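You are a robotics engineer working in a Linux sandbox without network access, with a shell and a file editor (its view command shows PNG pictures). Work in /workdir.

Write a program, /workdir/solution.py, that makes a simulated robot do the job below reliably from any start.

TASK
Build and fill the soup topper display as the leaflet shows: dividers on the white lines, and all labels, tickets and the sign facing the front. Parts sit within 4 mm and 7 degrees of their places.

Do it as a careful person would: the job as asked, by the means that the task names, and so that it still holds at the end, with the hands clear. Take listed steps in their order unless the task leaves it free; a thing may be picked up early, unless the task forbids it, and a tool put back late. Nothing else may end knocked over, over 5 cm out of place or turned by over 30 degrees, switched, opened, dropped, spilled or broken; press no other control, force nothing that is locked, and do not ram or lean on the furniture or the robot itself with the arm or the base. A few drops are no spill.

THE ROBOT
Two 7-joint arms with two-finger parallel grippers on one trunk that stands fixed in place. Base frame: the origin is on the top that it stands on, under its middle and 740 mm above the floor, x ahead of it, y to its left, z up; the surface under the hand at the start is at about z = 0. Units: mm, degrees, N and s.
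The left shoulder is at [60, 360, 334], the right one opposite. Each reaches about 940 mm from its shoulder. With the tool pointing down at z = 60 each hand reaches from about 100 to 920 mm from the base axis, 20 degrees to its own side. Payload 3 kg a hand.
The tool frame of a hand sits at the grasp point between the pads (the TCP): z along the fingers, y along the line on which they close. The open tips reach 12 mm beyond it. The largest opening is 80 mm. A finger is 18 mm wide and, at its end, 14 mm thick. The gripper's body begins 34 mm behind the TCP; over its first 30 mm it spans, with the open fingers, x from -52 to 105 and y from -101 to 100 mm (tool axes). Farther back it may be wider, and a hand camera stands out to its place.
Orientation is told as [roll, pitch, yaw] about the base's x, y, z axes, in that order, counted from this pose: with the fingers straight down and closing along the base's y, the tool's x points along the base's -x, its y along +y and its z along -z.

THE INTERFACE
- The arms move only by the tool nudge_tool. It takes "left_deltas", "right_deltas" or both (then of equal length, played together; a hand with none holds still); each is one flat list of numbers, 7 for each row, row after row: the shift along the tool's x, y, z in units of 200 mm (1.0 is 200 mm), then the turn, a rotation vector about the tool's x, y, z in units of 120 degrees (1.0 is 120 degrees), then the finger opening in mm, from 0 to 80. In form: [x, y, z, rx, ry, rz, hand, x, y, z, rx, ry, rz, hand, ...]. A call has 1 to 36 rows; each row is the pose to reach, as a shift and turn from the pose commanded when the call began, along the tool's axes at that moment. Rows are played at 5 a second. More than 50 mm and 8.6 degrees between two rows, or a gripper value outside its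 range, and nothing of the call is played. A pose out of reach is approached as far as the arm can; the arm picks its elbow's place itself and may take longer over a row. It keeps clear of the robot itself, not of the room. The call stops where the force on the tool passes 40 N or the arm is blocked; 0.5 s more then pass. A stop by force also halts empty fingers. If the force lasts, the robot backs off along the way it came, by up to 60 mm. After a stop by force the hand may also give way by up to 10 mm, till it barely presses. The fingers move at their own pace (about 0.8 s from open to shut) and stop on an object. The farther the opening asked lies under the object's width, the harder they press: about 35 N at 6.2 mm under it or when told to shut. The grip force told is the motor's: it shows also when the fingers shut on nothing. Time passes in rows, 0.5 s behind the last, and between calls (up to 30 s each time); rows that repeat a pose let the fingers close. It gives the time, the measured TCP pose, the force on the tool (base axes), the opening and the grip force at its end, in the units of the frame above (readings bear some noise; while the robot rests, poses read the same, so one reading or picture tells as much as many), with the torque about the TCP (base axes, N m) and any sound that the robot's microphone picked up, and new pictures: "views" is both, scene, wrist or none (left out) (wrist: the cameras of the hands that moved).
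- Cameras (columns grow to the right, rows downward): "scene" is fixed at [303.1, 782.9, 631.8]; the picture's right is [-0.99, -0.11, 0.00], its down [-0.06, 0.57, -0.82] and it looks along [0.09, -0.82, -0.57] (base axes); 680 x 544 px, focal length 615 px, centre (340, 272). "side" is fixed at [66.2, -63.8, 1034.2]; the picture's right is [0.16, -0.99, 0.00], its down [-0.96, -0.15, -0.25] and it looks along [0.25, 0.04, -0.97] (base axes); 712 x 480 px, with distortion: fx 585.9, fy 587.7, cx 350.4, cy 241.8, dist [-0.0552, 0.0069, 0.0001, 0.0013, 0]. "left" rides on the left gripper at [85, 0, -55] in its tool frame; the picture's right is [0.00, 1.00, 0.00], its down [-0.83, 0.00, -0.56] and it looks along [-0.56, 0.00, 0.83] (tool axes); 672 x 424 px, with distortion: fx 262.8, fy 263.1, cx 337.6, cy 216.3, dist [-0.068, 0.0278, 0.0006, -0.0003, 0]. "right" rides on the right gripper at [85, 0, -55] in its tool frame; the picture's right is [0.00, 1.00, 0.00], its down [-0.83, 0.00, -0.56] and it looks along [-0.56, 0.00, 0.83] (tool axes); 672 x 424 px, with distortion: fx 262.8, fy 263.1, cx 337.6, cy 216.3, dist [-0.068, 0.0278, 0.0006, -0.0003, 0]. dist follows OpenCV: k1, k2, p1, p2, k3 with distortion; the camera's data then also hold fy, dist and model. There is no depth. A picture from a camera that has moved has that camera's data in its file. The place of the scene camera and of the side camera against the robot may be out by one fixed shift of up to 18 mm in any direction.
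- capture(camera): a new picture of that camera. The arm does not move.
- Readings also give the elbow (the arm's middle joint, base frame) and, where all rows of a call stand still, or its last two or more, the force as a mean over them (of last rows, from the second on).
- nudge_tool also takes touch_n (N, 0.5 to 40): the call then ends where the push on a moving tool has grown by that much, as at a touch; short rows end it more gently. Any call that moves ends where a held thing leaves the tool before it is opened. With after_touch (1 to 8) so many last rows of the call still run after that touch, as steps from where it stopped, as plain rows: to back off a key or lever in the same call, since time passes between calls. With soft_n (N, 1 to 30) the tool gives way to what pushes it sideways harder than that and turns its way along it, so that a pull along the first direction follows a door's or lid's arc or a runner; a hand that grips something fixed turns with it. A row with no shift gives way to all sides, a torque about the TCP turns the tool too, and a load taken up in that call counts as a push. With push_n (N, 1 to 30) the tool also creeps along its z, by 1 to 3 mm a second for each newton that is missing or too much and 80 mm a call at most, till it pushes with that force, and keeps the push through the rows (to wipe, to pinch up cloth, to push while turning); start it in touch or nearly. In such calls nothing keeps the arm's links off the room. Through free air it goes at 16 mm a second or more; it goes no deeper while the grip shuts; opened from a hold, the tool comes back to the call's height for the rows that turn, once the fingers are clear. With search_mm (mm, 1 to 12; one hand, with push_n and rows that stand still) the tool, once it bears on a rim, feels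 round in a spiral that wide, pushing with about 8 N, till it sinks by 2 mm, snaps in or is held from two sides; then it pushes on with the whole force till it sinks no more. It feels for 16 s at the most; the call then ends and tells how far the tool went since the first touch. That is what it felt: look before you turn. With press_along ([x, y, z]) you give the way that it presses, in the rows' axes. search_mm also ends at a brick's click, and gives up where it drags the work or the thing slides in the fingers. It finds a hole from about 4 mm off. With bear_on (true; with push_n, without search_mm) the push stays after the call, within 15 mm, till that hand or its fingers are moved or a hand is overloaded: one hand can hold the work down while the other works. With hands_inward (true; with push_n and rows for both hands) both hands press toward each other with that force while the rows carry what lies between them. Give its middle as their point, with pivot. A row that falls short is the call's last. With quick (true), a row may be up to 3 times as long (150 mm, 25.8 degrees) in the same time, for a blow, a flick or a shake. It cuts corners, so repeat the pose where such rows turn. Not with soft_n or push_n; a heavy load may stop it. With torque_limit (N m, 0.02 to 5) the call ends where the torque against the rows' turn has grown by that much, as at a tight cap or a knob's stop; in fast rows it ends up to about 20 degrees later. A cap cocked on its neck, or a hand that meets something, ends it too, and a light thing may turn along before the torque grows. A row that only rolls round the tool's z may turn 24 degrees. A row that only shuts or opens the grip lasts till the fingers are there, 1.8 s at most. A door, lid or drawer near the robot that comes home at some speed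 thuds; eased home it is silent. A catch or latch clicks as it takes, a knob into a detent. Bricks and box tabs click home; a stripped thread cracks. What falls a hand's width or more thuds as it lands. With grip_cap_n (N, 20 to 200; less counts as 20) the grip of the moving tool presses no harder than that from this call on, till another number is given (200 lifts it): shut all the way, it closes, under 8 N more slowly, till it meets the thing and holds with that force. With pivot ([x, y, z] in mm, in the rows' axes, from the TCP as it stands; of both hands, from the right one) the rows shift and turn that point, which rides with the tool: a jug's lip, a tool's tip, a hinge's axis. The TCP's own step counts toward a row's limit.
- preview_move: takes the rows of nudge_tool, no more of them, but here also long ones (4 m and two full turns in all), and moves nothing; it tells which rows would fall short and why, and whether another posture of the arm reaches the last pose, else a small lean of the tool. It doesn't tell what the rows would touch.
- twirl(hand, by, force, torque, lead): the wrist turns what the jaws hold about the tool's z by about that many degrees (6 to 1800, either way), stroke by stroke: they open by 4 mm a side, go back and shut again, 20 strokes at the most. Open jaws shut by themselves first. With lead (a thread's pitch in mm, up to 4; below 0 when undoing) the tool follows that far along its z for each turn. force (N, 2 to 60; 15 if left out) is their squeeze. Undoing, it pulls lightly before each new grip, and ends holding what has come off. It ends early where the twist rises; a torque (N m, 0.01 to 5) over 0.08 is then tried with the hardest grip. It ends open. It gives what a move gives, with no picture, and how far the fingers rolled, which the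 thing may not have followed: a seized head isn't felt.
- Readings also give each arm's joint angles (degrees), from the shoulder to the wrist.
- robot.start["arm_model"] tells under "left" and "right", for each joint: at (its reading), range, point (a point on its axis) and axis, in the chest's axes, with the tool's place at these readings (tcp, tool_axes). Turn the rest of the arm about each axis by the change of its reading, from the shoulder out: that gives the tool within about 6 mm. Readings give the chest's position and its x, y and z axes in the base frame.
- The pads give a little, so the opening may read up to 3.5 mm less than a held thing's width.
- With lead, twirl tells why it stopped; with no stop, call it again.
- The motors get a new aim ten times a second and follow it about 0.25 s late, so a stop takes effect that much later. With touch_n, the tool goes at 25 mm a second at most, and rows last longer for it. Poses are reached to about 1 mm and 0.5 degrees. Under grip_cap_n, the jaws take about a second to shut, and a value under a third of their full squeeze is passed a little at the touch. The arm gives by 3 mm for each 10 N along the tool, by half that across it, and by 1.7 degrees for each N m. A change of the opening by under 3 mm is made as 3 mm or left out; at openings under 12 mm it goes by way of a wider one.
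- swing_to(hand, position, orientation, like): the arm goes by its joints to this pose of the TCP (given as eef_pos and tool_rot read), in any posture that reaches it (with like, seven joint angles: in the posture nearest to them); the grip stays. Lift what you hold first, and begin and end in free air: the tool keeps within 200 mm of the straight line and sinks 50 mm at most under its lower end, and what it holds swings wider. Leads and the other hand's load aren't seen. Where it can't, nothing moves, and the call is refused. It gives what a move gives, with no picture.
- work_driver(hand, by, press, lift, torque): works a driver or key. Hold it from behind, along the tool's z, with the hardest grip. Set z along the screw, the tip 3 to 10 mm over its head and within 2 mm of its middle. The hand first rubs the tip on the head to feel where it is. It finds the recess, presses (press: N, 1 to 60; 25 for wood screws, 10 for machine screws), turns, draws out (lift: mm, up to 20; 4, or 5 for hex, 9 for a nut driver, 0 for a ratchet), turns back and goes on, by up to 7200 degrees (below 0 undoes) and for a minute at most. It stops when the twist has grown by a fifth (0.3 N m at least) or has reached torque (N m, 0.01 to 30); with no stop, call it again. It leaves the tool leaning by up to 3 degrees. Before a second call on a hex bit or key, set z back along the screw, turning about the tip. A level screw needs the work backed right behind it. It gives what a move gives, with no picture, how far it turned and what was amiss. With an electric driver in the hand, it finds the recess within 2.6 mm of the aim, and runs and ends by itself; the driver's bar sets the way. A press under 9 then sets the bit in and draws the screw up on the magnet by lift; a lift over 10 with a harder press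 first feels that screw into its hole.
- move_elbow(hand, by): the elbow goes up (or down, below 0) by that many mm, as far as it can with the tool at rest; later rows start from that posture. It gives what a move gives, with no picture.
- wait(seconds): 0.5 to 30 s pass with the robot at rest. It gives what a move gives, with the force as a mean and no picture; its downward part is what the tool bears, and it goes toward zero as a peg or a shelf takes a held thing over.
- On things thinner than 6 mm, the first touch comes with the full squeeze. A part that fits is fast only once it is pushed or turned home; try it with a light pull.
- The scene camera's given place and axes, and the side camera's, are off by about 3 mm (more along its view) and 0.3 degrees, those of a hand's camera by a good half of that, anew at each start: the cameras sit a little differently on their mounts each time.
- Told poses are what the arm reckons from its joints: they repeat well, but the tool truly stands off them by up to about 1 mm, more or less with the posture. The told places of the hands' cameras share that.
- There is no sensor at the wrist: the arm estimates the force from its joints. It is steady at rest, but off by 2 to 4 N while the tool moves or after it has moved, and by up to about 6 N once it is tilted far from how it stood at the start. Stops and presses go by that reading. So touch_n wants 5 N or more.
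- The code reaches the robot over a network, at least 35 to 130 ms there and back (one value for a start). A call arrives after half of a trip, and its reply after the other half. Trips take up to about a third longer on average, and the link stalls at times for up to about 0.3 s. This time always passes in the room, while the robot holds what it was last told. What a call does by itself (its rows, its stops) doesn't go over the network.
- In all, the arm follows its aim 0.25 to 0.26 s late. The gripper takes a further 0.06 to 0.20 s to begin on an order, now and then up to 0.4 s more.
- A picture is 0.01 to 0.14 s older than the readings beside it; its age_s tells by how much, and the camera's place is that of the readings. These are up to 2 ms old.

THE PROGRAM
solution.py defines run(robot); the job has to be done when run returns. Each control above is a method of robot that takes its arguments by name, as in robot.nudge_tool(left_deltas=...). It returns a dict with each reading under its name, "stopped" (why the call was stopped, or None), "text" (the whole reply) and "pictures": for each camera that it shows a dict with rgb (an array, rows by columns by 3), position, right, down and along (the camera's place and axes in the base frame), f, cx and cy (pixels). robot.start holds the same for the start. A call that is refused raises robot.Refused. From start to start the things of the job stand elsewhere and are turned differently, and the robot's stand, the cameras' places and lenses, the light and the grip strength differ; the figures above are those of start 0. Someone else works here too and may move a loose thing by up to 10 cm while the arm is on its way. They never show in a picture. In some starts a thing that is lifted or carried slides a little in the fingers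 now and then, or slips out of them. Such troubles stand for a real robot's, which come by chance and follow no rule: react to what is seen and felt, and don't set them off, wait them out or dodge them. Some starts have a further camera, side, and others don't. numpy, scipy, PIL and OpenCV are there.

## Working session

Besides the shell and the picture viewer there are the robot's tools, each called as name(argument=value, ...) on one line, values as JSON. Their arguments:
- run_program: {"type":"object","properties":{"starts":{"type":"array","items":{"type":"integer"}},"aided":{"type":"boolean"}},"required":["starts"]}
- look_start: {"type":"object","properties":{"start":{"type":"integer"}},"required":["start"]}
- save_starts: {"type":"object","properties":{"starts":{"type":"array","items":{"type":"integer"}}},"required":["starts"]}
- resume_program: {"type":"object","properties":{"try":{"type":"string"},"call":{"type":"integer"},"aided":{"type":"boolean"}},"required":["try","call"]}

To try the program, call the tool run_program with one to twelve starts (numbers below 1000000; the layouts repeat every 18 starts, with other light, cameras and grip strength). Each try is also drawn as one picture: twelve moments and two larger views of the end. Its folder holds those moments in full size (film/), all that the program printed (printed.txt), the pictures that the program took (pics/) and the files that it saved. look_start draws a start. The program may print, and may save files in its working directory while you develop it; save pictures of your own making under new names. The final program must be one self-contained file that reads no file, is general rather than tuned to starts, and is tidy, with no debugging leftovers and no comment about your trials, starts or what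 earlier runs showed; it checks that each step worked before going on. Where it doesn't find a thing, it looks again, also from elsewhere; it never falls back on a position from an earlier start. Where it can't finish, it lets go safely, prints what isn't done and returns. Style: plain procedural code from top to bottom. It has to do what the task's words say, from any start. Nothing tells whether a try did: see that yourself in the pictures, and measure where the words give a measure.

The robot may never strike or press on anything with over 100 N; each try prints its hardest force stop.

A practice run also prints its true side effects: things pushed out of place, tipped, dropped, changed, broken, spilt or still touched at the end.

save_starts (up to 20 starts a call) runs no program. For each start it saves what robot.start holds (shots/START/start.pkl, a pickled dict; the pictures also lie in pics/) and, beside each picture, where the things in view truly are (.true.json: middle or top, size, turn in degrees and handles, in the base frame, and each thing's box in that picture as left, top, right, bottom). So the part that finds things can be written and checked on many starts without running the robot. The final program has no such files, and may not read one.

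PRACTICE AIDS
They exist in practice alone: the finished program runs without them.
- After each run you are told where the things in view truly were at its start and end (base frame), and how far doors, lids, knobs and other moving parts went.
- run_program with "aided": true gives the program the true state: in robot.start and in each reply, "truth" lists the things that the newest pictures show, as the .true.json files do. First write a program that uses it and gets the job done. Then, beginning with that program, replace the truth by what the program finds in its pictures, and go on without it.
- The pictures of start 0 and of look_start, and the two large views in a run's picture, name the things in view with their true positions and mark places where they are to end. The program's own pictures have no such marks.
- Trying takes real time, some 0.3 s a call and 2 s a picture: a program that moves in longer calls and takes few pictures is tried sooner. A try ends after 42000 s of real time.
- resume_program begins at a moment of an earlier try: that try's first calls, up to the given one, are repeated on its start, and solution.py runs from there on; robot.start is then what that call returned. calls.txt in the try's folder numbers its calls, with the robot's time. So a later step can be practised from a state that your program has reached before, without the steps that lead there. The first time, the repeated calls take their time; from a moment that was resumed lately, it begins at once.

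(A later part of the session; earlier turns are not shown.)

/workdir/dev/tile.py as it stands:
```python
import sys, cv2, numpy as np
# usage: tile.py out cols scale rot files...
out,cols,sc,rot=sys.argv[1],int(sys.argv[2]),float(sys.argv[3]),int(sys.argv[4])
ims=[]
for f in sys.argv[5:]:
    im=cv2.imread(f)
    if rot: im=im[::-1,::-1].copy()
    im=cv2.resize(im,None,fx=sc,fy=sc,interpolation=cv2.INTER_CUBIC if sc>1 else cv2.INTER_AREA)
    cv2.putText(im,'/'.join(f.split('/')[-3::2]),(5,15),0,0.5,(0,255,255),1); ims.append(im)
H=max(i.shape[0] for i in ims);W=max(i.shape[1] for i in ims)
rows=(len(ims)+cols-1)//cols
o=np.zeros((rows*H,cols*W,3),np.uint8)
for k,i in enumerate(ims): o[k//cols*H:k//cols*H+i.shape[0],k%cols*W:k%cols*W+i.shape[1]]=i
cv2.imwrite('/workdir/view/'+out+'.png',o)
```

```bash
cd /workdir && cat dev/p4_see.py
```

```text
# ---------------------------------------------------------------- seeing

STANDING = (25, 25, 0.8, 0.2, 0.2, 20)  # how far x, y, z and the three angles may be from the guess
BLUR = {"paper": 2.0, "white": 1.2}  # pixels: faint colours are taken from more of them


def grey_of(rgb):
    """The colour that grey has in a picture, which is mostly bench."""
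    pixels = rgb[::4, ::4].reshape(-1, 3) + 1.0
    return np.median(pixels / pixels.mean(1, keepdims=True), 0)


def finger_solids(opening):
    """The parts of the hand that its camera sees."""
    inner = opening / 2
    return [box((-x, x), (side * (inner + y0), side * (inner + y1)), zs, step=100)
            for x, y0, y1, zs in ((10, 0, 15, (-9, 12.5)), (11, 3, 22, (-22, -8)), (12, 8, 30, (-40, -20)))
            for side in (1, -1)] + [box((-16, 16), (-100, 100), (-70, -34), step=100)]


def told_camera(picture):
    camera = frame(picture["position"])
    camera[:3, :3] = Rotation.from_matrix(np.c_[picture["right"], picture["down"], picture["along"]]).as_matrix()
    return camera


def make_view(cell, hand, picture):
    told, opening = told_camera(picture), cell.readings[hand + "_grip_width"]
    grey = cell.grey.setdefault(hand, grey_of(picture["rgb"]))
    return Record(
        hand=hand, rgb=picture["rgb"], gain=np.float32(1 / (grey * np.median(picture["rgb"][::4, ::4]))),
        told=told, camera=told @ cell.correction[hand], tool=told @ np.linalg.inv(cell.mount[hand]),
        lens=(picture["f"], picture.get("fy", picture["f"]), picture["cx"] - 0.5, picture["cy"] - 0.5),
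        dist=picture.get("dist", (0,) * 5), opening=opening, fingers=finger_solids(opening),
        block=cell.block.pose, evidence={})


def look(cell, hand):
    return make_view(cell, hand, cell.robot.capture(camera=hand)["pictures"][hand])


def project(view, points, camera=None):
    """Pixels of points in the base frame; points behind the camera land far outside."""
    camera = view.camera if camera is None else camera
    local = (points - camera[:3, 3]) @ camera[:3, :3]
    depth = np.maximum(local[..., 2], 1e-3)
    x, y = np.clip(local[..., 0] / depth, -3, 3), np.clip(local[..., 1] / depth, -3, 3)
    (fx, fy, cx, cy), (k1, k2, p1, p2, k3) = view.lens, view.dist
    r = x * x + y * y
    scale = np.maximum(1 + r * (k1 + r * (k2 + r * k3)), 0.7)
    x, y = x * scale + 2 * p1 * x * y + p2 * (r + 2 * x * x), y * scale + p1 * (r + 2 * y * y) + 2 * p2 * x * y
    return np.stack([fx * x + cx, fy * y + cy], -1)


def sample(image, pixels, method=cv2.INTER_LINEAR):
    pixels = np.asarray(pixels, np.float32)
    return cv2.remap(image, pixels[..., 0], pixels[..., 1], method)


def silhouette(view, covers):
    """1 where the picture shows one of the covers, each of which is a list of solids and their pose."""
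    area, eye = np.zeros(view.rgb.shape[:2], np.float32), view.camera[:3, 3]
    for solids, pose in covers:
        for solid in solids:
            points = apply(pose, np.r_[solid.corners, solid.edges[:, :3]])
            points = points[(points - eye) @ view.camera[:3, 2] > 5]
            if len(points):
                hull = cv2.convexHull(np.int32(np.round(project(view, points))))
                cv2.fillConvexPoly(area, hull, 1)
                cv2.polylines(area, [hull], True, 1, 3)
    return area


def evidence(view, kind):
    """For each pixel, from 0 to 1: how much it looks like the colour of that kind of thing."""
    colour = kind.colour
    if (colour, kind.fill) not in view.evidence:
        rgb = cv2.GaussianBlur(view.rgb * view.gain, (0, 0), BLUR.get(colour, 0.8))
        hue, saturation, value = cv2.split(cv2.cvtColor(rgb, cv2.COLOR_RGB2HSV))
        warmth = (rgb[..., 0] - rgb[..., 2]) / (value + 0.01)
        if colour in HUES:
            middle, leeway, least = HUES[colour]
            terms = [(leeway - np.abs(wrap(hue - middle))) / 4, (saturation - least) / 0.1, (value - 0.12) / 0.08]
        elif colour == "paper":
            terms = [(warmth - 0.035) / 0.03, (0.16 - saturation) / 0.05, (value - 0.7) / 0.2]
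        elif colour == "white":  # bright, or in shade warmer than the grey around it, or before the wooden block
            grey = np.float32(saturation < 0.16)
            glow = cv2.blur(grey * np.maximum(warmth, 0), (121, 121)) / (cv2.blur(grey, (121, 121)) + 0.15)
            wood = silhouette(view, [] if view.block is None else [(BLOCK.solids[:1], view.block)])
            wood = cv2.erode(wood, np.ones((11, 11)))
            terms = [(warmth - glow - 0.018) / 0.02 + np.maximum(value - 1.35, 0) / 0.2 + 3 * wood,
                     (0.22 - saturation) / 0.08, (value - 0.4) / 0.2]
        else:
            ground = cv2.morphologyEx(value, cv2.MORPH_CLOSE, np.ones((45, 45)))
            terms = [(0.72 - value / (ground + 0.01)) / 0.2, (0.85 - value) / 0.2, (0.25 - saturation) / 0.1]
        found = np.uint8(255 * np.prod(np.clip(np.array(terms) + 0.5, 0, 1), 0))
        filled = cv2.getStructuringElement(cv2.MORPH_ELLIPSE, (kind.fill, kind.fill))
        view.evidence[colour, kind.fill] = cv2.morphologyEx(found, cv2.MORPH_CLOSE, filled)
    return view.evidence[colour, kind.fill] / np.float32(255)


def open_area(cell, view, thing, place):
    """1 where the picture can tell about a thing at that place, 0 where something else is in the way."""
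    eye, covers = view.camera[:3, 3], [(view.fingers, view.tool)]
    for other in others(cell, thing, cell.base, cell.block):
        nearer = np.linalg.norm(apply(other.pose, other.kind.middle) - eye) < np.linalg.norm(place - eye)
        alike = other.kind.colour == thing.kind.colour or thing.kind is DIVIDER
        if alike or other.on is thing or (nearer and other is not cell.leaflet):
            covers.append((other.kind.solids, other.pose))
    area = 1 - silhouette(view, covers)
    area[-24:] = 0
    return area


def pixel_scale(view, points, normals):
    """How many pixels a square millimetre of surface covers at each point."""
    rays = view.camera[:3, 3] - points
    return np.maximum((rays * normals).sum(-1), 0) / np.linalg.norm(rays, axis=-1) ** 3 * view.lens[0] ** 2


def coverage(views, images, kind, poses, count=600):
    """For each pose, the sum of the images over the pixels that the thing's colour would cover."""
    spots, turned = kind.spots[:count], poses[:, :3, :3].transpose(0, 2, 1)
    points, normals = spots[:, :3] @ turned + poses[:, None, :3, 3], spots[:, 3:6] @ turned
    total = sum(sample(image, project(view, points)) * pixel_scale(view, points, normals)
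                for view, image in zip(views, images))
    return total @ spots[:, 6] * len(kind.spots) / len(spots)


def votes(cell, views, thing, place):
    """Images that are 1 on the thing's colour, -1 beside it, and 0 where nothing can be told."""
    return [(2 * evidence(view, thing.kind) - 1) * open_area(cell, view, thing, place) for view in views]


def colour_match(cell, views, thing, pose):
    """The share of the thing's pixels that have its colour, and how many pixels can be seen."""
    spots, found, seen = thing.kind.spots, 0.0, 0.0
    points, normals = apply(pose, spots[:, :3]), spots[:, 3:6] @ pose[:3, :3].T
    for view in views:
        pixels, area = project(view, points)[None], open_area(cell, view, thing, apply(pose, thing.kind.middle))
        sizes = spots[:, 6] * pixel_scale(view, points, normals) * sample(area, pixels)[0]
        sizes *= in_sight(cell, view, thing, points)
        found, seen = found + sizes @ sample(evidence(view, thing.kind), pixels)[0], seen + sizes.sum()
    return found / max(seen, 1.0), seen


def climb(views, images, kind, pose, anchor, steps, rounds=3):
    """Shift and turn a pose about the anchor's axes, in ever finer steps, to the best coverage."""
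    moves = grid(*[(0, -step, step) if step else (0,) for step in steps])
    for _ in range(rounds):
        for _ in range(8):
            shifts = frame(moves[:, :3], moves[:, 3:])
            poses = anchor @ shifts @ np.linalg.inv(anchor) @ pose
            scores = coverage(views, images, kind, poses)
            best = int(np.argmax(scores))
            pose, anchor = poses[best], anchor @ shifts[best]
            if best == 0:
                break
        moves = moves / 2
    return scores[best], pose


def best_turn(views, images, kind, pose):
    """The best of all turns of a thing about the vertical, each shifted to where it fits best."""
    for step in (max(8, kind.size.max() / 10), 3):
        centre = frame(apply(pose, kind.middle))
        moves = grid((0, -step, step), (0, -step, step), (0,), (0,), (0,), np.arange(0, 360, 15))
        poses = centre @ frame(moves[:, :3], moves[:, 3:]) @ np.linalg.inv(centre) @ pose
        pose = poses[np.argmax(coverage(views, images, kind, poses))]
        score, pose = climb(views, images, kind, pose, frame(apply(pose, kind.middle)), (step, step, 0, 0, 0, 8), 2)
    return score, pose


def tumble(views, images, kind, pose, rounds):
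    """Shift and turn a pose at random about some of its axes, ever less, to the best coverage."""
    chance, sizes = np.random.default_rng(1), np.array([6.0, 6, 6, 12, 12, 12])
    for _ in range(rounds):
        moves = chance.normal(size=(48, 6)) * sizes * (chance.random((48, 6)) < 0.4) * np.linspace(0, 1.5, 48)[:, None]
        poses = pose @ frame(kind.heart) @ frame(moves[:, :3], moves[:, 3:]) @ frame(-kind.heart)
        scores = coverage(views, images, kind, poses, 200)
        pose, sizes = poses[np.argmax(scores)], sizes * 0.95
    return scores.max(), pose


def likely_places(cell, views, thing, height, region, count, least=0.08):
    """Places in a region (least and most x and y) where at least that share of the pixels has the thing's colour."""
    xs, ys = np.arange(*region[0], 5.0), np.arange(*region[1], 5.0)
    points = grid(xs, ys, (height,)).reshape(len(xs), len(ys), 3)
    found, seen = 0, 0
    for view in views:
        area, pixels = open_area(cell, view, thing, view.camera[:3, 3]), project(view, points)
        found = found + sample(evidence(view, thing.kind) * area, pixels)
        seen = seen + sample(area, pixels)
    share = cv2.GaussianBlur(np.float32(found / (seen + 0.5)), (0, 0), np.median(thing.kind.size) / 20)
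    peaks = np.argwhere((share >= cv2.dilate(share, np.ones((7, 7)))) & (share > least))
    return [points[i, j] for i, j in sorted(peaks, key=lambda p: -share[p[0], p[1]])[:count]]


def hidden(eye, points, solids, pose, grow):
    """Which points lie behind one of the solids, as seen from the eye."""
    eye, rays = (eye - pose[:3, 3]) @ pose[:3, :3], (points - eye) @ pose[:3, :3]
    covered = np.zeros(len(points), bool)
    for solid in solids:
        normals = solid.planes[:, :3]
        rate = rays @ normals.T
        rate[np.abs(rate) < 1e-9] = 1e-9
        reach = (solid.planes[:, 3] + grow - normals @ eye) / rate
        covered |= np.where(rate < 0, reach, 0).max(1) < np.minimum(np.where(rate > 0, reach, 1).min(1), 1)
    return covered


def in_sight(cell, view, thing, points):
    """Which points of a thing are in the picture, with nothing else before them."""
    height, width = view.rgb.shape[:2]
    pixels = project(view, points)
    keep = (pixels > 6).all(1) & (pixels < (width - 6, height - 8)).all(1)
    covers = [(view.fingers, view.tool, 0.5)] + [(other.kind.solids, other.pose, 1.2) for other in others(cell, thing)]
    for solids, place, grow in covers:
        keep[keep] = ~hidden(view.camera[:3, 3], points[keep], solids, place, grow)
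    return keep


def print_misfit(cell, views, thing, pose):
    """By how much the ink on a thing's front and back differs from the ink that this pose would show.

    Ink is what differs from the margins of its row."""
    (_, x1, y0, y1, z0, z1), error, total = thing.kind.bounds[0], 0.0, 50.0
    across, up = np.meshgrid(np.linspace(-0.42, 0.42, 22), np.linspace(0.04, 0.96, 40))
    for side, patches in zip((-1, 1), thing.kind.prints):
        points = apply(pose, np.dstack([np.full(up.shape, side * x1), across * (y1 - y0), z0 + up * (z1 - z0)]))
        wanted = np.zeros(up.shape)
        for half, low, high, density in patches:
            wanted[(np.abs(across) < half) & (up > low) & (up < high)] = density
        for view in views:
            ray = view.camera[:3, 3] - points.mean((0, 1))
            facing = side * pose[:3, 0] @ unit(ray)
            rows = in_sight(cell, view, thing, points.reshape(-1, 3)).reshape(up.shape).all(1)
            if facing > 0.25 and rows.sum() > 4:
                colours = sample(view.rgb * view.gain, project(view, points[rows]))
                plain = np.median(colours[:, np.abs(across[0]) > 0.33], 1, keepdims=True)
                ink = np.clip(1.5 * np.abs(colours - plain).sum(2) / (plain.sum(2) + 0.3), 0, 1)
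                weight = (facing * 200 / np.linalg.norm(ray)) ** 2
                error += weight * np.sum((ink - wanted[rows]) ** 2 - (ink - ink.mean()) ** 2)
                total += weight * ink.size
    return error / total


def turned_to_label(cell, views, bottle, pose):
    """A bottle's pose, turned about its axis to where the pictures show the plain band of its label.

    As far as they cannot tell, it keeps the turn that was known before."""
    turns = np.arange(-180.0, 180)
    normals = -(pose @ frame(angles=np.outer(turns, (0, 0, 1))))[:, :3, 0]
    points, pale = apply(pose, grid([0], [0], range(47, 59, 2)))[:, None] + 20 * normals, np.zeros(len(turns))
    for view in views:
        red, green, _ = cv2.split(sample(view.rgb * view.gain, project(view, points)))
        seen = in_sight(cell, view, bottle, points.reshape(-1, 3)).reshape(red.shape)
        lit = np.clip((green - 0.45) / 0.3, 0, 1)  # in deep shade the oil is as grey as the label
        shown = np.clip((green / (red + 0.01) - 0.67) / 0.2, -1, lit)
        pale += np.mean(shown * seen * pixel_scale(view, points, normals), 0)
    known = heading(np.linalg.inv(pose) @ bottle.pose)
    scores = (np.abs(wrap(turns - turns[:, None])) < LABEL) @ pale - 0.03 * np.abs(wrap(turns - known))
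    return pose @ frame(angles=(0, 0, turns[np.argmax(scores)]))


def outline(cell, view, thing, pose):
    """The edge points of a thing that the view can show, each with its lit side to the left.

    Of a held thing, which is close to the camera, the creases between its faces count too."""
    edges, eye = thing.kind.edges.copy(), view.camera[:3, 3]
    points = apply(pose, edges[:, :3])
    rays = unit(eye - points) @ pose[:3, :3]
    first = ((edges[:, 6:9] * rays).sum(1) > 0.02) & (edges[:, 12] > 0)
    second = ((edges[:, 9:12] * rays).sum(1) > 0.02) & (edges[:, 13] > 0)
    crease = first & second & ((edges[:, 6:9] * edges[:, 9:12]).sum(1) < 0.5) & (thing.hand == view.hand)
    upper = edges[:, 9:12] @ pose[2, :3] > edges[:, 6:9] @ pose[2, :3]
    edges[np.where(crease, upper, second), 3:6] *= -1
    keep = (first != second) | crease
    keep[keep] = ~hidden(eye, points[keep], thing.kind.solids, pose, -0.5)
    keep[keep] = in_sight(cell, view, thing, points[keep])
    return edges[keep]


def edge_normals(view, edges, pose):
    points = apply(pose, edges[:, :3])
    pixels = project(view, points)
    along = unit(project(view, points + 0.1 * edges[:, 3:6] @ pose[:3, :3].T) - pixels)
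    return pixels, along, np.c_[-along[:, 1], along[:, 0]]


def edge_slopes(view, edges, pose, offsets):
    """How steeply the tint falls off at each offset, in steps of half a pixel, across each edge point."""
    pixels, along, normal = edge_normals(view, edges, pose)
    lines = pixels[:, None] + normal[:, None] * offsets[None, :, None]
    image = view.rgb * view.gain
    profile = sum(sample(image, lines + k * along[:, None], cv2.INTER_CUBIC) for k in (-1, 0, 1)) / 3
    return pixels, normal, -2 * gaussian_filter1d((profile * edges[:, None, 14:17]).sum(-1), 1.2, axis=1, order=1)


def edge_weights(slope):
    """From 0 to 1: how much of an edge a slope is; one that is darker on its lit side counts half."""
    return np.clip(slope / 0.1, 0, 1) + np.clip(-slope / 0.2, 0, 0.5)


def find_edges(view, edges, pose, reach, either=False):
    """Search across each edge point; gives the pixels found, the normals there and their weights.

    With either, edges that are darker on their lit side are found too."""
    offsets = np.arange(-reach - 2.5, reach + 2.51, 0.5)
    pixels, normal, slope = edge_slopes(view, edges, pose, offsets)
    size = np.maximum(slope, -0.5 * slope) if either else slope
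    peaks = np.where(size >= maximum_filter1d(size, 3, axis=1), size, 0)
    best = (peaks * np.exp(-0.5 * (offsets / reach) ** 2))[:, 4:-4].argmax(1) + 4
    rows = np.arange(len(edges))
    before, peak, after = size[rows, best - 1], peaks[rows, best], size[rows, best + 1]
    offset = offsets[best] + np.clip(0.25 * (before - after) / np.minimum(before - 2 * peak + after, -1e-6), -0.3, 0.3)
    return pixels + normal * offset[:, None], normal, np.where(peak > 0.025, edge_weights(slope[rows, best]), 0)


def fit(cell, views, thing, guess, spread, anchor=None, reaches=(6, 4, 2.5, 1.5, 1.5), start=np.zeros(6)):
    """Fit a thing's edges to the pictures; gives its pose and the share of its edges that were found.

    spread tells how far it may be from the guess, along and about the axes of the anchor.
    A seventh unknown is by how many pixels blur makes the lit faces swell."""
    anchor = frame(guess[:3, 3]) if anchor is None else anchor
    local = np.linalg.inv(anchor) @ guess
    state, prior, support = np.r_[start, 0.0], 1 / np.square([*spread, 0.5]), 0.0
    for k, reach in enumerate(reaches):
        trials = state[:6] + np.r_[np.zeros((1, 6)), 0.01 * np.eye(6)]
        trials = anchor @ frame(trials[:, :3], trials[:, 3:]) @ local
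        if k % 2 == 0:
            outlines = [(view, outline(cell, view, thing, trials[0])) for view in views]
            outlines = [(view, edges) for view, edges in outlines if len(edges)]
        if sum(len(edges) for _, edges in outlines) < 6:
            return guess, 0.0
        errors, weights = [], []
        for view, edges in outlines:
            pixels, normal, weight = find_edges(view, edges, trials[0], reach, thing.hand == view.hand)
            errors.append([((project(view, apply(trial, edges[:, :3])) - pixels) * normal).sum(1) for trial in trials])
            weights.append(weight)
        errors, weights = np.hstack(errors), np.concatenate(weights)
        slopes = np.c_[(errors[1:] - errors[0]).T / 0.01, np.ones(len(weights))]
        errors, step = errors[0] + state[6], np.zeros(7)
        for scale in (reach, reach / 2, reach / 4, reach / 4):
            trusted = slopes.T * weights / (1 + ((errors + slopes @ step) / scale) ** 2) / 0.5 ** 2
            step = -np.linalg.solve(trusted @ slopes + np.diag(prior), trusted @ errors + prior * state)
        state += step
        worth = np.concatenate([edges[:, 17] for _, edges in outlines])
        support = (worth * np.minimum(1.2 * weights, 1)) @ (np.abs(errors + slopes @ step) < 1) / worth.sum()
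    fit.swell = state[6]  #dev
    return anchor @ frame(state[:3], state[3:6]) @ local, support


def edge_scores(view, edges, guess, anchor, moves):
    """For shifts and turns about the anchor's axes: how well each edge point then meets an edge of the picture."""
    offsets = np.arange(-70, 70.1, 0.5)
    pixels, normal, slope = edge_slopes(view, edges, guess, offsets)
    strength = gaussian_filter1d(edge_weights(slope), 2.5, axis=1)
    poses = anchor @ frame(moves[:, :3], moves[:, 3:]) @ np.linalg.inv(anchor) @ guess
    moved = project(view, edges[:, :3] @ poses[:, :3, :3].transpose(0, 2, 1) + poses[:, None, :3, 3])
    index = np.clip(np.round(2 * (((moved - pixels) * normal).sum(-1) - offsets[0])), 0, len(offsets) - 1)
    return strength[np.arange(len(edges)), index.astype(int)]


def best_shifts(cell, view, thing, guess, axes):
    """The few of a grid of shifts and turns at which a thing's edges meet the picture's best."""
    edges, moves, best = outline(cell, view, thing, guess), grid(*axes), []
    if len(edges) < 6:
        return moves[:1]
    scores = edge_scores(view, edges, guess, guess, moves) @ edges[:, 17]
    for _ in range(3):
        best.append(moves[np.argmax(scores)])
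        scores[np.linalg.norm(moves - best[-1], axis=1) < 3] = 0
    return best


def search(cell, views, thing, region, count):
    """The upright pose on the bench that explains the pictures best."""
    best = (0.0, None)
    height = np.average(thing.kind.spots[:, 2], weights=thing.kind.spots[:, 6])
    for place in likely_places(cell, views, thing, height, region, count):
        images, pose = votes(cell, views, thing, place), frame((*place[:2], 0))
        if thing.kind is LEAFLET:
            found = climb(views, images, thing.kind, pose, frame(place), (30, 30, 0, 0, 0, 6), 4)
        else:
            found = best_turn(views, images, thing.kind, pose)
        best = max(best, found, key=lambda pair: pair[0])
    return best[1]


def same_place(kind, first, second):
    """Whether a thing's coloured part takes up about the same room in two poses."""
    first, second = [apply(pose, kind.solids[0].corners) for pose in (first, second)]
    return cKDTree(first).query(second)[0].max() < 8


def search_all_ways(cell, views, thing, region, guesses):
    """The few poses, standing, lying or leaning, in which a thing covers its colour in the pictures best."""
    kind, starts = thing.kind, list(guesses)
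    turns = np.tile(np.eye(4), (500, 1, 1))
    turns[:, :3, :3] = Rotation.random(500, 2).as_matrix()
    turns = turns @ frame(-kind.heart)
    for height in (5, 20, 35, 55, 80, 110):
        for place in likely_places(cell, views, thing, height, region, 2, 0.025):
            poses = frame(place) @ turns
            scores = coverage(views, votes(cell, views, thing, place), kind, poses, 100)
            starts += list(poses[np.argsort(-scores)[:2]])
    for rounds, count in ((8, 10), (30, 5)):
        found = [tumble(views, votes(cell, views, thing, apply(pose, kind.heart)), kind, pose, rounds)
                 for pose in starts]
        starts = []
        for score, pose in sorted(found, key=lambda pair: -pair[0]):
            if score > 0 and len(starts) < count and not any(same_place(kind, pose, other) for other in starts):
                starts.append(pose)
    return starts
```

```bash
cd /workdir && ls runs/033_start75/pics/*.png | xargs -n1 basename | sed 's/.png//; s/_right/r/; s/_left/l/' | tr '\n' ' '; echo; ls runs/033_start85/pics/*.png | xargs -n1 basename | sed 's/.png//; s/_right/r/; s/_left/l/' | head -70| tr '\n' ' '; cat dev/p2_shapes.py
```

```text
000l 000r 000_scene 000_side 002l 005l 009r 011r 014r 025r 033r 036r 041r 045r 050r 053r 058r 068r 073r 077r 080r 084r 088r 098r 103r 106r 110r 113r 119r 128r 133r 136r 139r 143r 147r 155r 159r 162r 173l 183l 189l 192l 195l 205r 214r 220r 223r 227r 231r 236r 244r 249r 252r 257r 260r 265r 278r 281r 286r 289r 294r 306r 317r 321r 324r 328r 331r 336r 342r 352r 369l 374l 377l 382l 387l 392l 396l 402l 406l 413r 423r 443l 446l 450l 454l 459l 463l 467l 471l 478l 486l 495l 498l 503l 507l 511l 515l 521l 530l 539l 542l 546l 551l 555l 559l 563l 578l 581l 586l 590l 596l 607l 626r 628r 631r 636r 642r 646r 651r 656r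 666l 674l 677l 680l 684l 687l 694r 701r 705r 708r 712r 719r 721r 726r 729r 733r 738r 745r 750r 753r 756r 760r 767r 773r 776r 779r 784r 791r 797r 800r 803r 807r 814r 816r 822r 825r 828r 832r 841r 843r 849r 853r 856r 860r 869r 871r 876r 879r 882r 886r 
000l 000r 000_scene 000_side 002l 005l 009r 011r 014r 025r 035r 040r 044r 047r 051r 057r 067r 072r 076r 079r 083r 088r 097r 1001l 1007r 1010r 1013r 1017r 1021r 1024r 1028r 102r 1032r 1036r 1040r 1044r 1049r 1052r 1059l 105r 1063l 1066l 1069l 1075r 1079r 1082r 1086r 1090r 1096l 1099l 109r 1103l 1107l 1111l 1116l 1120l 1123l 1129l 112r 1133l 1137l 1141l 1144l 1148l 1151l 1154l 1159r 1162r 1165r 1168r # ---------------------------------------------------------------- the things and their places

DOWN = np.diag([-1.0, 1.0, -1.0, 1.0])  # the tool with all three angles at zero
FLIPS = frame(angles=[(0, 0, 0), (0, 0, 180), (180, 0, 0), (0, 180, 0)])

BRIGHT, DARK = (0.33, 0.33, 0.33), (-0.33, -0.33, -0.33)
TINT = {"red": (1, -0.5, -0.5), "yellow": (0, 1, -1), "green": (-1.3, 2, -0.7), "teal": (-2.5, 2.5, 0),
        "wood": (1, 0, -1), "white": (0, 0, 1), "paper": (3, 0, -2.7), "grey": (-1.5, 0, 0.9)}
HUES = {"red": (4, 13, 0.33), "yellow": (45, 10, 0.45), "green": (102, 28, 0.2), "teal": (146, 18, 0.14),
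        "wood": (27, 8, 0.2)}  # hue, its leeway, least saturation

FLOOR = 12.0  # top of the base plate
LINES = (-72.0, -36.0, 24.0, 72.0)
LANES = {"green": -54.0, "yellow": -6.0, "red": 48.0}
TICKET_X, SIGN_X, PRODUCT_X, TEETH_X = -79.0, 75.0, 21.5, 43.0

LABEL = 66.3  # how far a bottle's label reaches round to either side of its front

BLOCK_TOP = 10.0
RAILS = frame([(0, y, BLOCK_TOP) for y in (-63, -21, 21, 63)])  # where the block holds the dividers,
HOLDERS = frame([(-98, y, BLOCK_TOP) for y in (-63, 0, 63)])  # the tickets
STAND = frame((98, 0, BLOCK_TOP))  # and the sign

BACK_WALL, RIGHT_WALL, LEFT_EDGE, FRONT_EDGE = 375.0, -600.0, 600.0, -400.0  # of the bench, from the base


def grips_at(point, bearings, width, cost=0.0, spare=12.0):
    """Tool poses in a thing's frame: at one point, from the given bearings and at every pitch."""
    return [Record(pose=frame(point, (0, pitch, bearing)) @ DOWN, width=width, cost=cost, spare=spare, sink=0)
            for bearing in bearings for pitch in range(-180, 180, 10)]


def model(colour, size, solids, grips=(), pinches=(), prints=(), squeeze=200, fill=1):
    """A kind of thing. Its first solid is the one that shows its colour.

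    grips are for when it stands; pinches (a point and an axis) tell where it can be held when it has
    fallen. prints holds the ink on its front and on its back: half width, bottom and top of each
    patch as shares of the face, and how dense it is. Gaps in its colour of up to fill pixels are closed."""
    edges = np.vstack([solid.edges for solid in solids])
    spots = np.random.default_rng(0).permutation(solids[0].spots[solids[0].spots[:, 7] > 0])
    spots[:, 6] *= max(1, len(spots) / 600)
    cloud = np.vstack([edges[:, :3]] + [np.r_[solid.corners, solid.spots[:, :3]] for solid in solids])
    cloud = cloud[np.unique(cloud // 3, axis=0, return_index=True)[1]]
    bounds = np.array([np.c_[solid.corners.min(0), solid.corners.max(0)].ravel() for solid in solids])
    return Record(colour=colour, size=np.array(size, float), middle=np.array([0, 0, size[2] / 2]),
                  heart=bounds[0].reshape(3, 2).mean(1), solids=solids, bounds=bounds, cloud=cloud,
                  spots=spots[:600], edges=edges[edges[:, 12:14].any(1)],
                  grips=grips, pinches=pinches, prints=prints, squeeze=squeeze, fill=fill)


def base_model():
    solids = [box((-90, 90), (-100, 100), (0, FLOOR), every_face, DARK, step=7)]
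    solids += [box((-40, 40), span(y, 3), (FLOOR - 0.1, FLOOR), top_face, BRIGHT, step=7) for y in LINES]
    for side in (1, -1):
        solids.append(box((side * 53.3, side * 57), (-94, 94), (FLOOR, 30.5), top_face, BRIGHT, step=7))
        solids += [box((side * TEETH_X, side * 53.3), span(y, 7), (FLOOR, 27.6), top_face, BRIGHT)
                   for y in range(-90, 91, 12)]
        solids.append(box(span(SIGN_X, 14.8), span(side * 60, 16.7), (FLOOR, 40.6), top_face, BRIGHT, step=3))
        solids.append(box(span(SIGN_X, 7.1), span(side * 60, 9.2), (40.5, 40.6), top_face, DARK, step=3))
    for y in LANES.values():
        solids.append(box(span(TICKET_X, 10.9), span(y, 39.7), (FLOOR, 23.4), top_face, BRIGHT))
        solids.append(box(span(TICKET_X, 4.4), span(y, 33.3), (23.3, 23.4), top_face, DARK))
    kind = model("dark", (180, 200, FLOOR), solids, fill=11)
    x, z = np.abs(kind.edges[:, 0]), kind.edges[:, 2]
    kind.edges = kind.edges[~((x > 52) & (x < 54) & (z > 20))]  # where the teeth meet the walls
    return kind


def block_model():
    solids = [box((-115, 115), (-90, 90), (0, BLOCK_TOP), every_face, TINT["wood"], step=8)]
    solids += [box((-30, 30), span(y, 17), (BLOCK_TOP, 20)) for y in RAILS[:, 1, 3]]
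    solids += [box(span(x, 12), span(y, 41), (BLOCK_TOP, 20)) for x, y in HOLDERS[:, :2, 3]]
    solids += [box(span(STAND[0, 3], 15), span(y, 17), (BLOCK_TOP, 36)) for y in (-60, 60)]
    return model("wood", (230, 180, BLOCK_TOP), solids, fill=15)


def leaflet_model():
    rings = [[(x0, -210, z), (x1, -210, z), (x1, 210, z), (x0, 210, z)] for x0, x1, z in ((-96, 96, 0), (68, 76, 265))]
    solid = loft(rings, lambda centre, normal: normal[0] < -0.5, TINT["paper"], step=12)
    return model("paper", (192, 420, 265), [solid], fill=31)


def divider_model():
    solids = [box((-52, 52), (-2, 2), (0, 38), every_face, TINT["white"])]
    grips = [grip for x in (0, -25, 25) for grip in grips_at((x, 0, 31), (0, 180), 4, abs(x))]
    pinches = [((x, 0, 19), (0, 0, 1), 38) for x in (-34, 34, -46, 46, -20, 20, 0)]
    pinches += [((x, 0, z), (0, 1, 0), 4) for x in (0, -22, 22, -44, 44) for z in (7, 31)]
    return model("white", (104, 4, 38), solids, grips, pinches)


def ticket_model(colour):
    solid = box((-1.5, 1.5), (-16, 16), (0, 40), every_face, TINT[colour], step=2.5)
    grips = grips_at((0, 0, 35), (90, -90), 3) + grips_at((0, 0, 35), (0, 180), 32, 90, spare=8)
    pinches = [((0, 0, z), (0, 1, 0), 32) for z in (30, 12)] + [((0, 0, z), (1, 0, 0), 3) for z in (35, 5)]
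    pinches += [((0, y, 20), (1, 0, 0), 3) for y in (-11, 11)] + [((0, 0, 20), (0, 0, 1), 40)]
    words = 0.18 if colour == "yellow" else 0.4
    prints = ([(0.33, 0.36, 0.64, 0.4), (0.27, 0.74, 0.93, words)], [])
    return model(colour, (3, 32, 40), [solid], grips, pinches, prints, fill=17)


def sign_model():
    solids = [box((-3, 3), (-85, 85), (102, 146), every_face, TINT["teal"])]
    solids += [box((-3, 3), span(y, 8), (0, 102), every_face, TINT["grey"]) for y in (-60, 60)]
    grips = [grip for side in (1, -1) for grip in grips_at((0, side * 25, 134), (-90 * side,), 6, spare=24)]
    pinches = [((0, y, 124), (0, 0, 1), 44) for y in (-38, 38, 0)]
    pinches += [((0, y, z), (1, 0, 0), 6) for y, z in ((-25, 134), (25, 134), (-73, 124), (73, 124))]
    pinches += [((0, y, 75), (0, 1, 0), 8) for y in (-60, 60)]
    return model("teal", (6, 170, 146), solids, grips, pinches, ([(0.44, 0.3, 0.7, 0.5)], []), fill=13)


def carton_model(colour, width, height):
    solid = box((-20, 20), span(0, width), (0, height), lambda centre, normal: normal[0] < 0.5, TINT[colour])
    grips = grips_at((0, 0, height - 8), (0, 180), width, spare=14)
    grips += grips_at((0, 0, height - 8), (90, -90), 40, 15, spare=14)
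    pinches = [((0, 0, z), axis, across) for z in (height - 14, height / 2, 14)
               for axis, across in (((1, 0, 0), 40), ((0, 1, 0), width))]
    front = [(0.36, 0.88, 0.94, 0.3), (0.27, 0.7, 0.81, 0.6), (0.32, 0.53, 0.65, 0.6), (0.14, 0.34, 0.45, 0.25),
             (0.2, 0.23, 0.33, 0.9)]
    back = [(0.42, 0.4, 0.95, 0.1), (0.34, 0.11, 0.29, 0.45)]
    return model(colour, (40, width, height), [solid], grips, pinches, (front, back), squeeze=20)


def bottle_model():
    def unlabelled(centre, normal):
        return not (16 < centre[2] < 63 and normal[0] < -np.cos(np.radians(LABEL)))

    profile = [(18, 0), (20, 3), (20, 16), (20, 63), (20, 70), (15.3, 82), (11, 89)]
    body = lathe(profile, unlabelled, TINT["red"], sides=38, step=5)
    cap = lathe([(12.3, 89), (12.3, 106)], every_face, DARK, sides=24)
    body.spots = body.spots[body.spots[:, 2] < 82]  # the cap hides the neck
    grips = [grip for bearing in range(-180, 180, 20)  # the label's edge shows best from a little aside
             for grip in grips_at((0, 0, 105), (bearing,), 24.6, abs(abs(bearing) - 40) / 2, spare=14)]
    turns = np.radians(np.arange(0, 180, 15))
    pinches = [((0, 0, z), (np.cos(turn), np.sin(turn), 0), across)
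               for z, across in ((97, 24.6), (55, 40), (25, 40)) for turn in turns]
    return model("red", (40, 40, 106), [body, cap], grips, pinches)


def pad_edges(opening):
    """Edges of the dark finger pads that the hand's camera sees, in the tool frame, as loft gives edges."""
    lines = (((9.2, 2, 8.8), (9.2, 7.5, 8.8)), ((9.2, 9, 7.3), (9.2, 9, -4.7)),
             ((7.2, 7.9, -6.15), (-6, 7.9, -6.15)), ((-8, 6.9, -6.15), (-8, 2, -6.15)))
    rows = []
    for side in (1, -1):
        for start, end in (np.array(lines) + (0, opening / 2, 0)) * (1, side, 1):
            rows += [[*point, *unit(start - end) * side, 1, 0, -1, 0, 0, 0, 1, 0, *DARK, 1]
                     for point in np.linspace(start, end, 6)]
    return np.array(rows)


BASE, BLOCK, LEAFLET, DIVIDER, SIGN = base_model(), block_model(), leaflet_model(), divider_model(), sign_model()
PLATE = model("dark", BASE.size, BASE.solids[:1], fill=BASE.fill)
TICKETS = {colour: ticket_model(colour) for colour in LANES}
HERB, CROUTON, BOTTLE = carton_model("green", 28, 62), carton_model("yellow", 52, 92), bottle_model()
PRODUCTS = {"herb carton": HERB, "crouton carton": CROUTON, "chili bottle": BOTTLE}
RAIL_GRIPS = [grip for y in RAILS[:, 1, 3] for grip in grips_at((0, y, 25), (0, 180), 17, abs(y) / 4, spare=10)]
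ARM_FOOT = model(None, (150, 150, 400), [lathe([(72, 0), (58, 80), (58, 400)], sides=20, step=8)])
MAST = model(None, (110, 110, 900), [lathe([(52, 0), (52, 45), (45, 105)], sides=16, step=8),
                                     box((-130, 45), (-36, 36), (50, 110), step=8),
                                     box((-90, -25), (-25, 25), (110, 900), step=12)])


def new_thing(name, kind, pose=None):
    """A thing on the bench. If the base or block carries it, on is that one and place its seat there.

    If a hand holds it, in_tool is its pose in that hand. Its pose is None while it is lost.
    misses are the tool poses at which the fingers have failed to get it, drawn_from the places of its drags."""
    return Record(name=name, kind=kind, pose=pose, last_pose=pose, on=None, place=None,
                  hand=None, in_tool=None, grip=None, views=[], misses=[], drawn_from=[])


def lose(thing):
    thing.pose, thing.on, thing.place, thing.hand, thing.views = None, None, None, None, []


def put(cell, thing, pose):
    """Note a new pose of a thing, and of all that it carries."""
    for other in cell.things:
        if other.on is thing and other.pose is not None:
            put(cell, other, pose @ np.linalg.inv(thing.last_pose) @ other.pose)
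    thing.pose = thing.last_pose = pose


def settled(kind, pose):
    """The pose let down on the bench, if it is just above it."""
    lowest = apply(pose, kind.cloud)[:, 2].min()
    return raised(pose, -lowest) if lowest < 5 else pose


def resting(kind, pose):
    """The pose moved, without a turn, to lie on the bench with its coloured part over the origin."""
    return frame((*-apply(pose, kind.heart)[:2], -apply(pose, kind.cloud)[:, 2].min())) @ pose


def flips_of(kind, pose):
    """The four poses in which a thing's coloured part takes up the same room."""
    return list(pose @ frame(kind.heart) @ FLIPS @ frame(-kind.heart))


def height_of(thing):
    return apply(thing.pose, thing.kind.middle)[2]


def others(cell, *but):
    return [thing for thing in cell.things if thing.pose is not None and thing not in but]


def is_product(thing):
    return thing.kind in PRODUCTS.values()


def new_seat(carrier, place, cost=0.0):
    """A place for a thing, in the frame of the base or the block, or with no carrier on the bench."""
    return Record(carrier=carrier, place=place, cost=cost)


def seat_pose(seat):
    return seat.place if seat.carrier is None else seat.carrier.pose @ seat.place
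```

```bash
cd /workdir && python3 dev/tile.py a 6 0.45 1 $(for n in 244 257 265 281 294 306 321 336 342 352 369 382 396 413 423 443 454 467 478 486 495 507 521 530 539 551 563 578 590 596 607 626 628 631 636 642; do ls runs/033_start75/pics/${n}_*.png; done)
```

```text
(no output)
```

View /workdir/view/a.png

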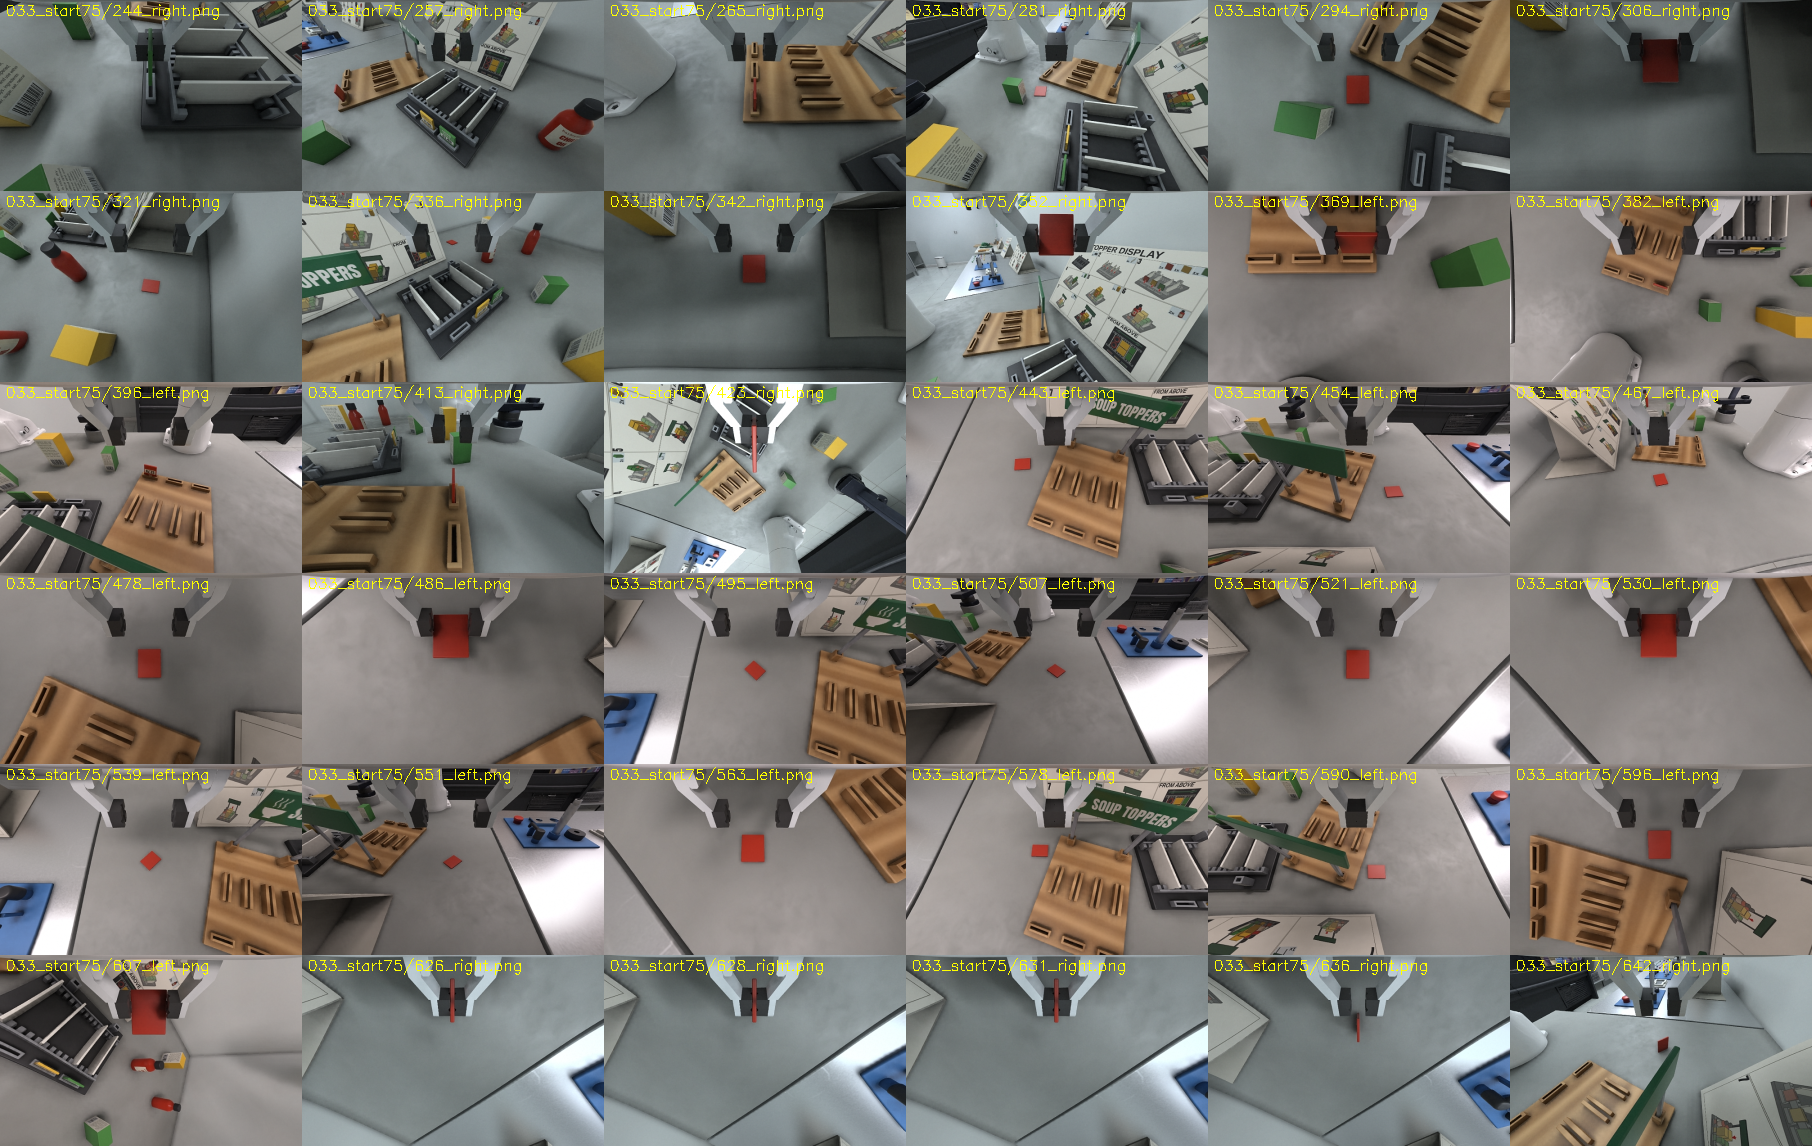

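```bash
cd /workdir && python3 dev/tile.py a 3 0.9 1 $(for n in 642 646 651 656 666 674 680 684 687 882 886 396; do ls runs/033_start75/pics/${n}_*.png; done)
```

```text
(no output)
```

View /workdir/view/a.png

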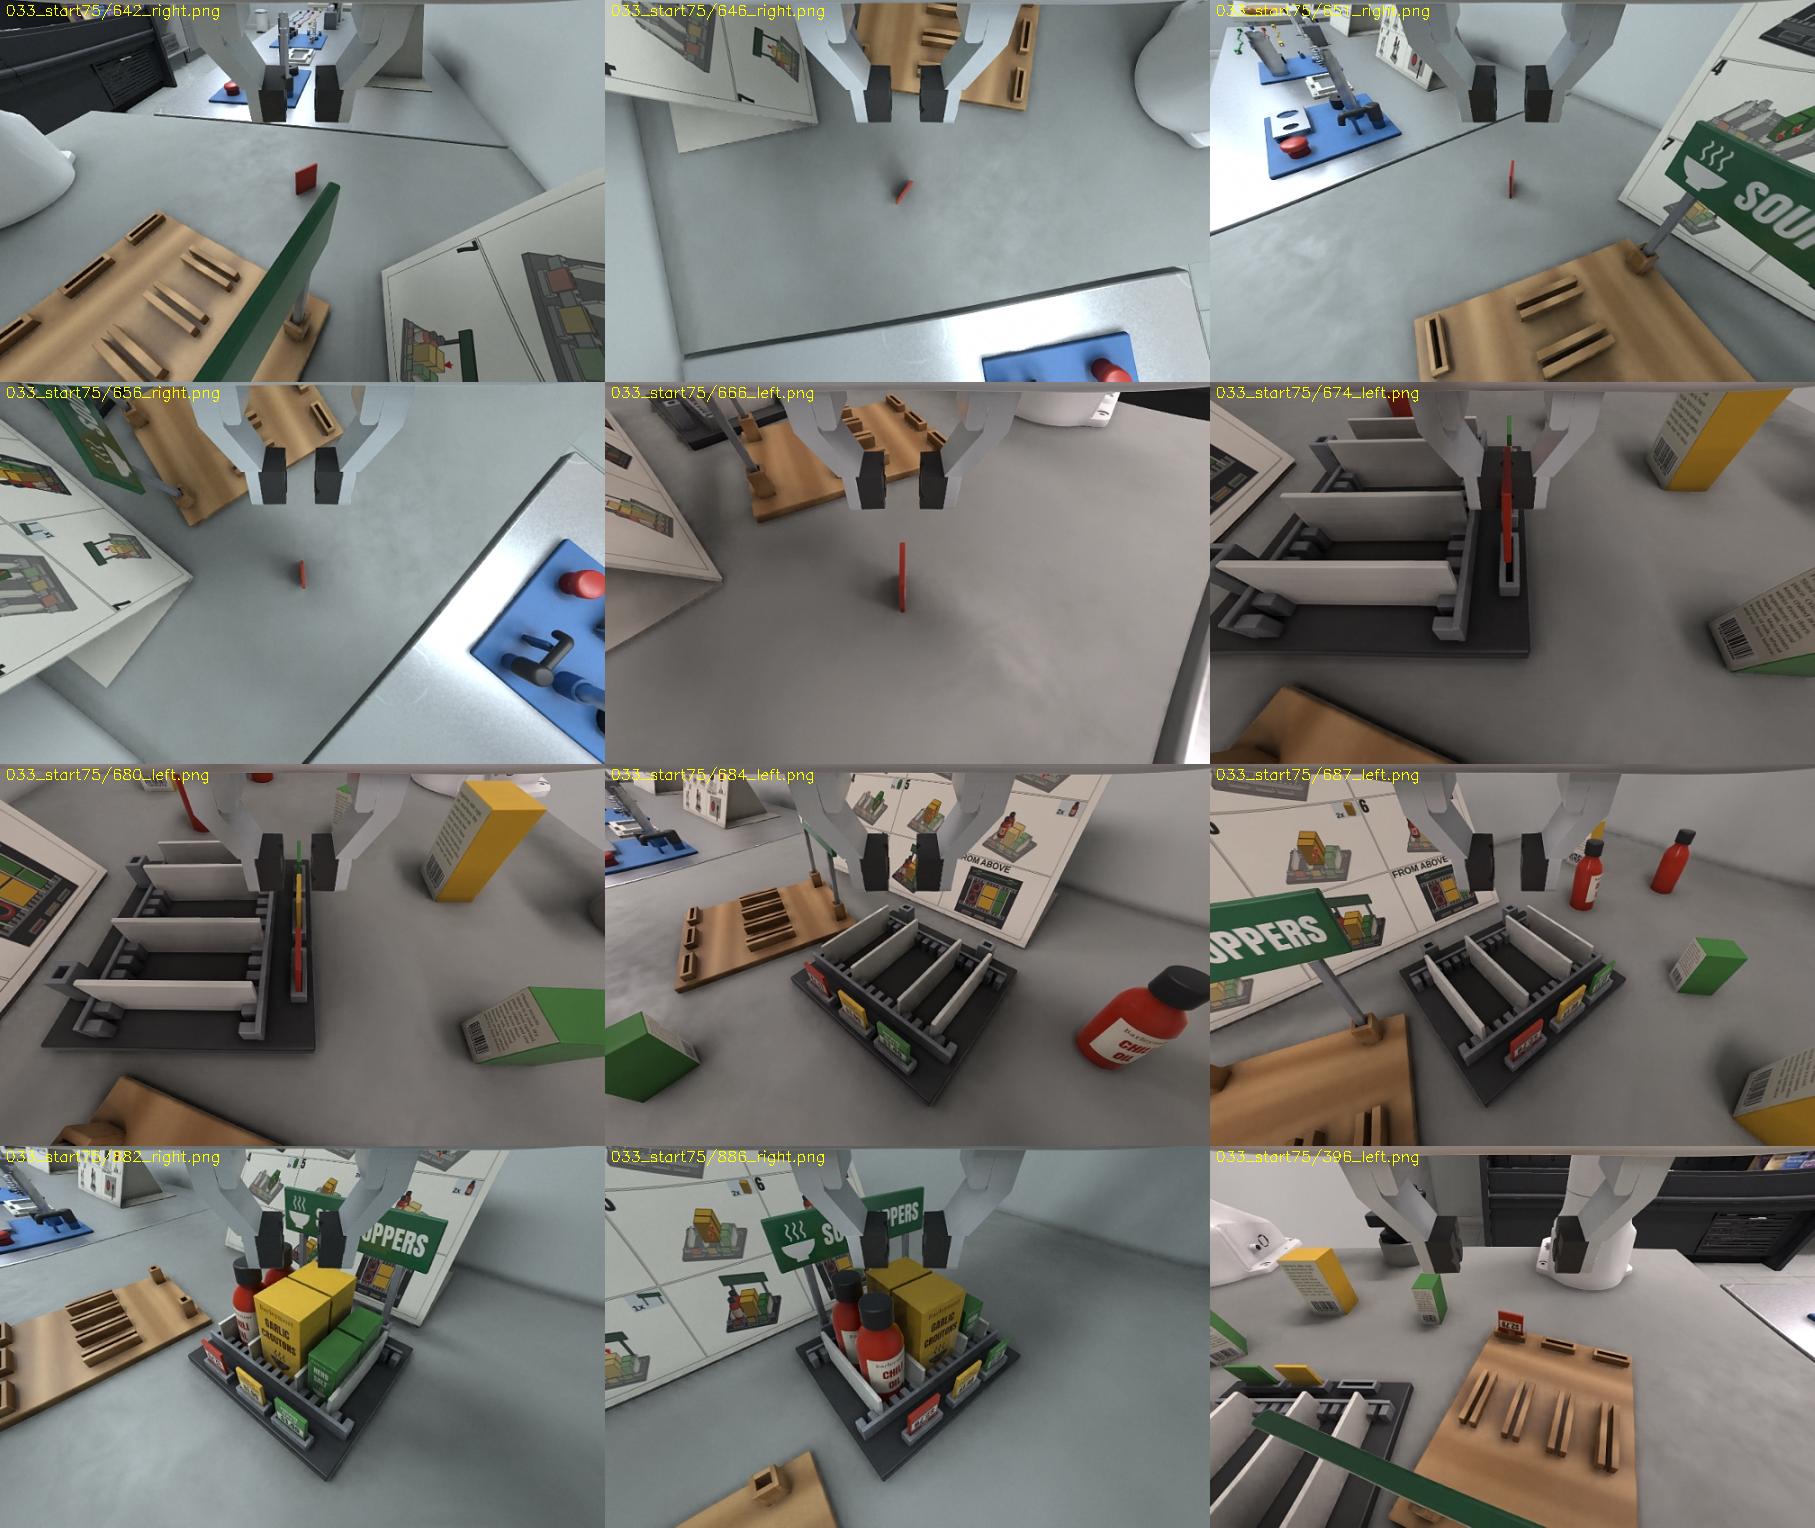

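```bash
cd /workdir && ls runs/033_start85/pics/*.png | xargs -n1 basename | sed 's/.png//; s/_right/r/; s/_left/l/' | sort -n | sed -n 20,60p | tr '\n' ' '; python3 dev/tile.py a 4 0.67 1 $(ls runs/033_start85/pics/*.png | xargs -n1 basename | sort -n | sed -n 27,42p | sed 's#^#runs/033_start85/pics/#')
```

```text
079r 083r 088r 097r 102r 105r 109r 112r 118r 130r 135r 140r 144r 149r 158r 171r 173r 177r 179r 182r 184r 190r 193r 197r 202r 208r 215r 219r 225r 228r 234r 246r 250r 255r 259r 267l 271l 274l 277l 283r 286r 
```

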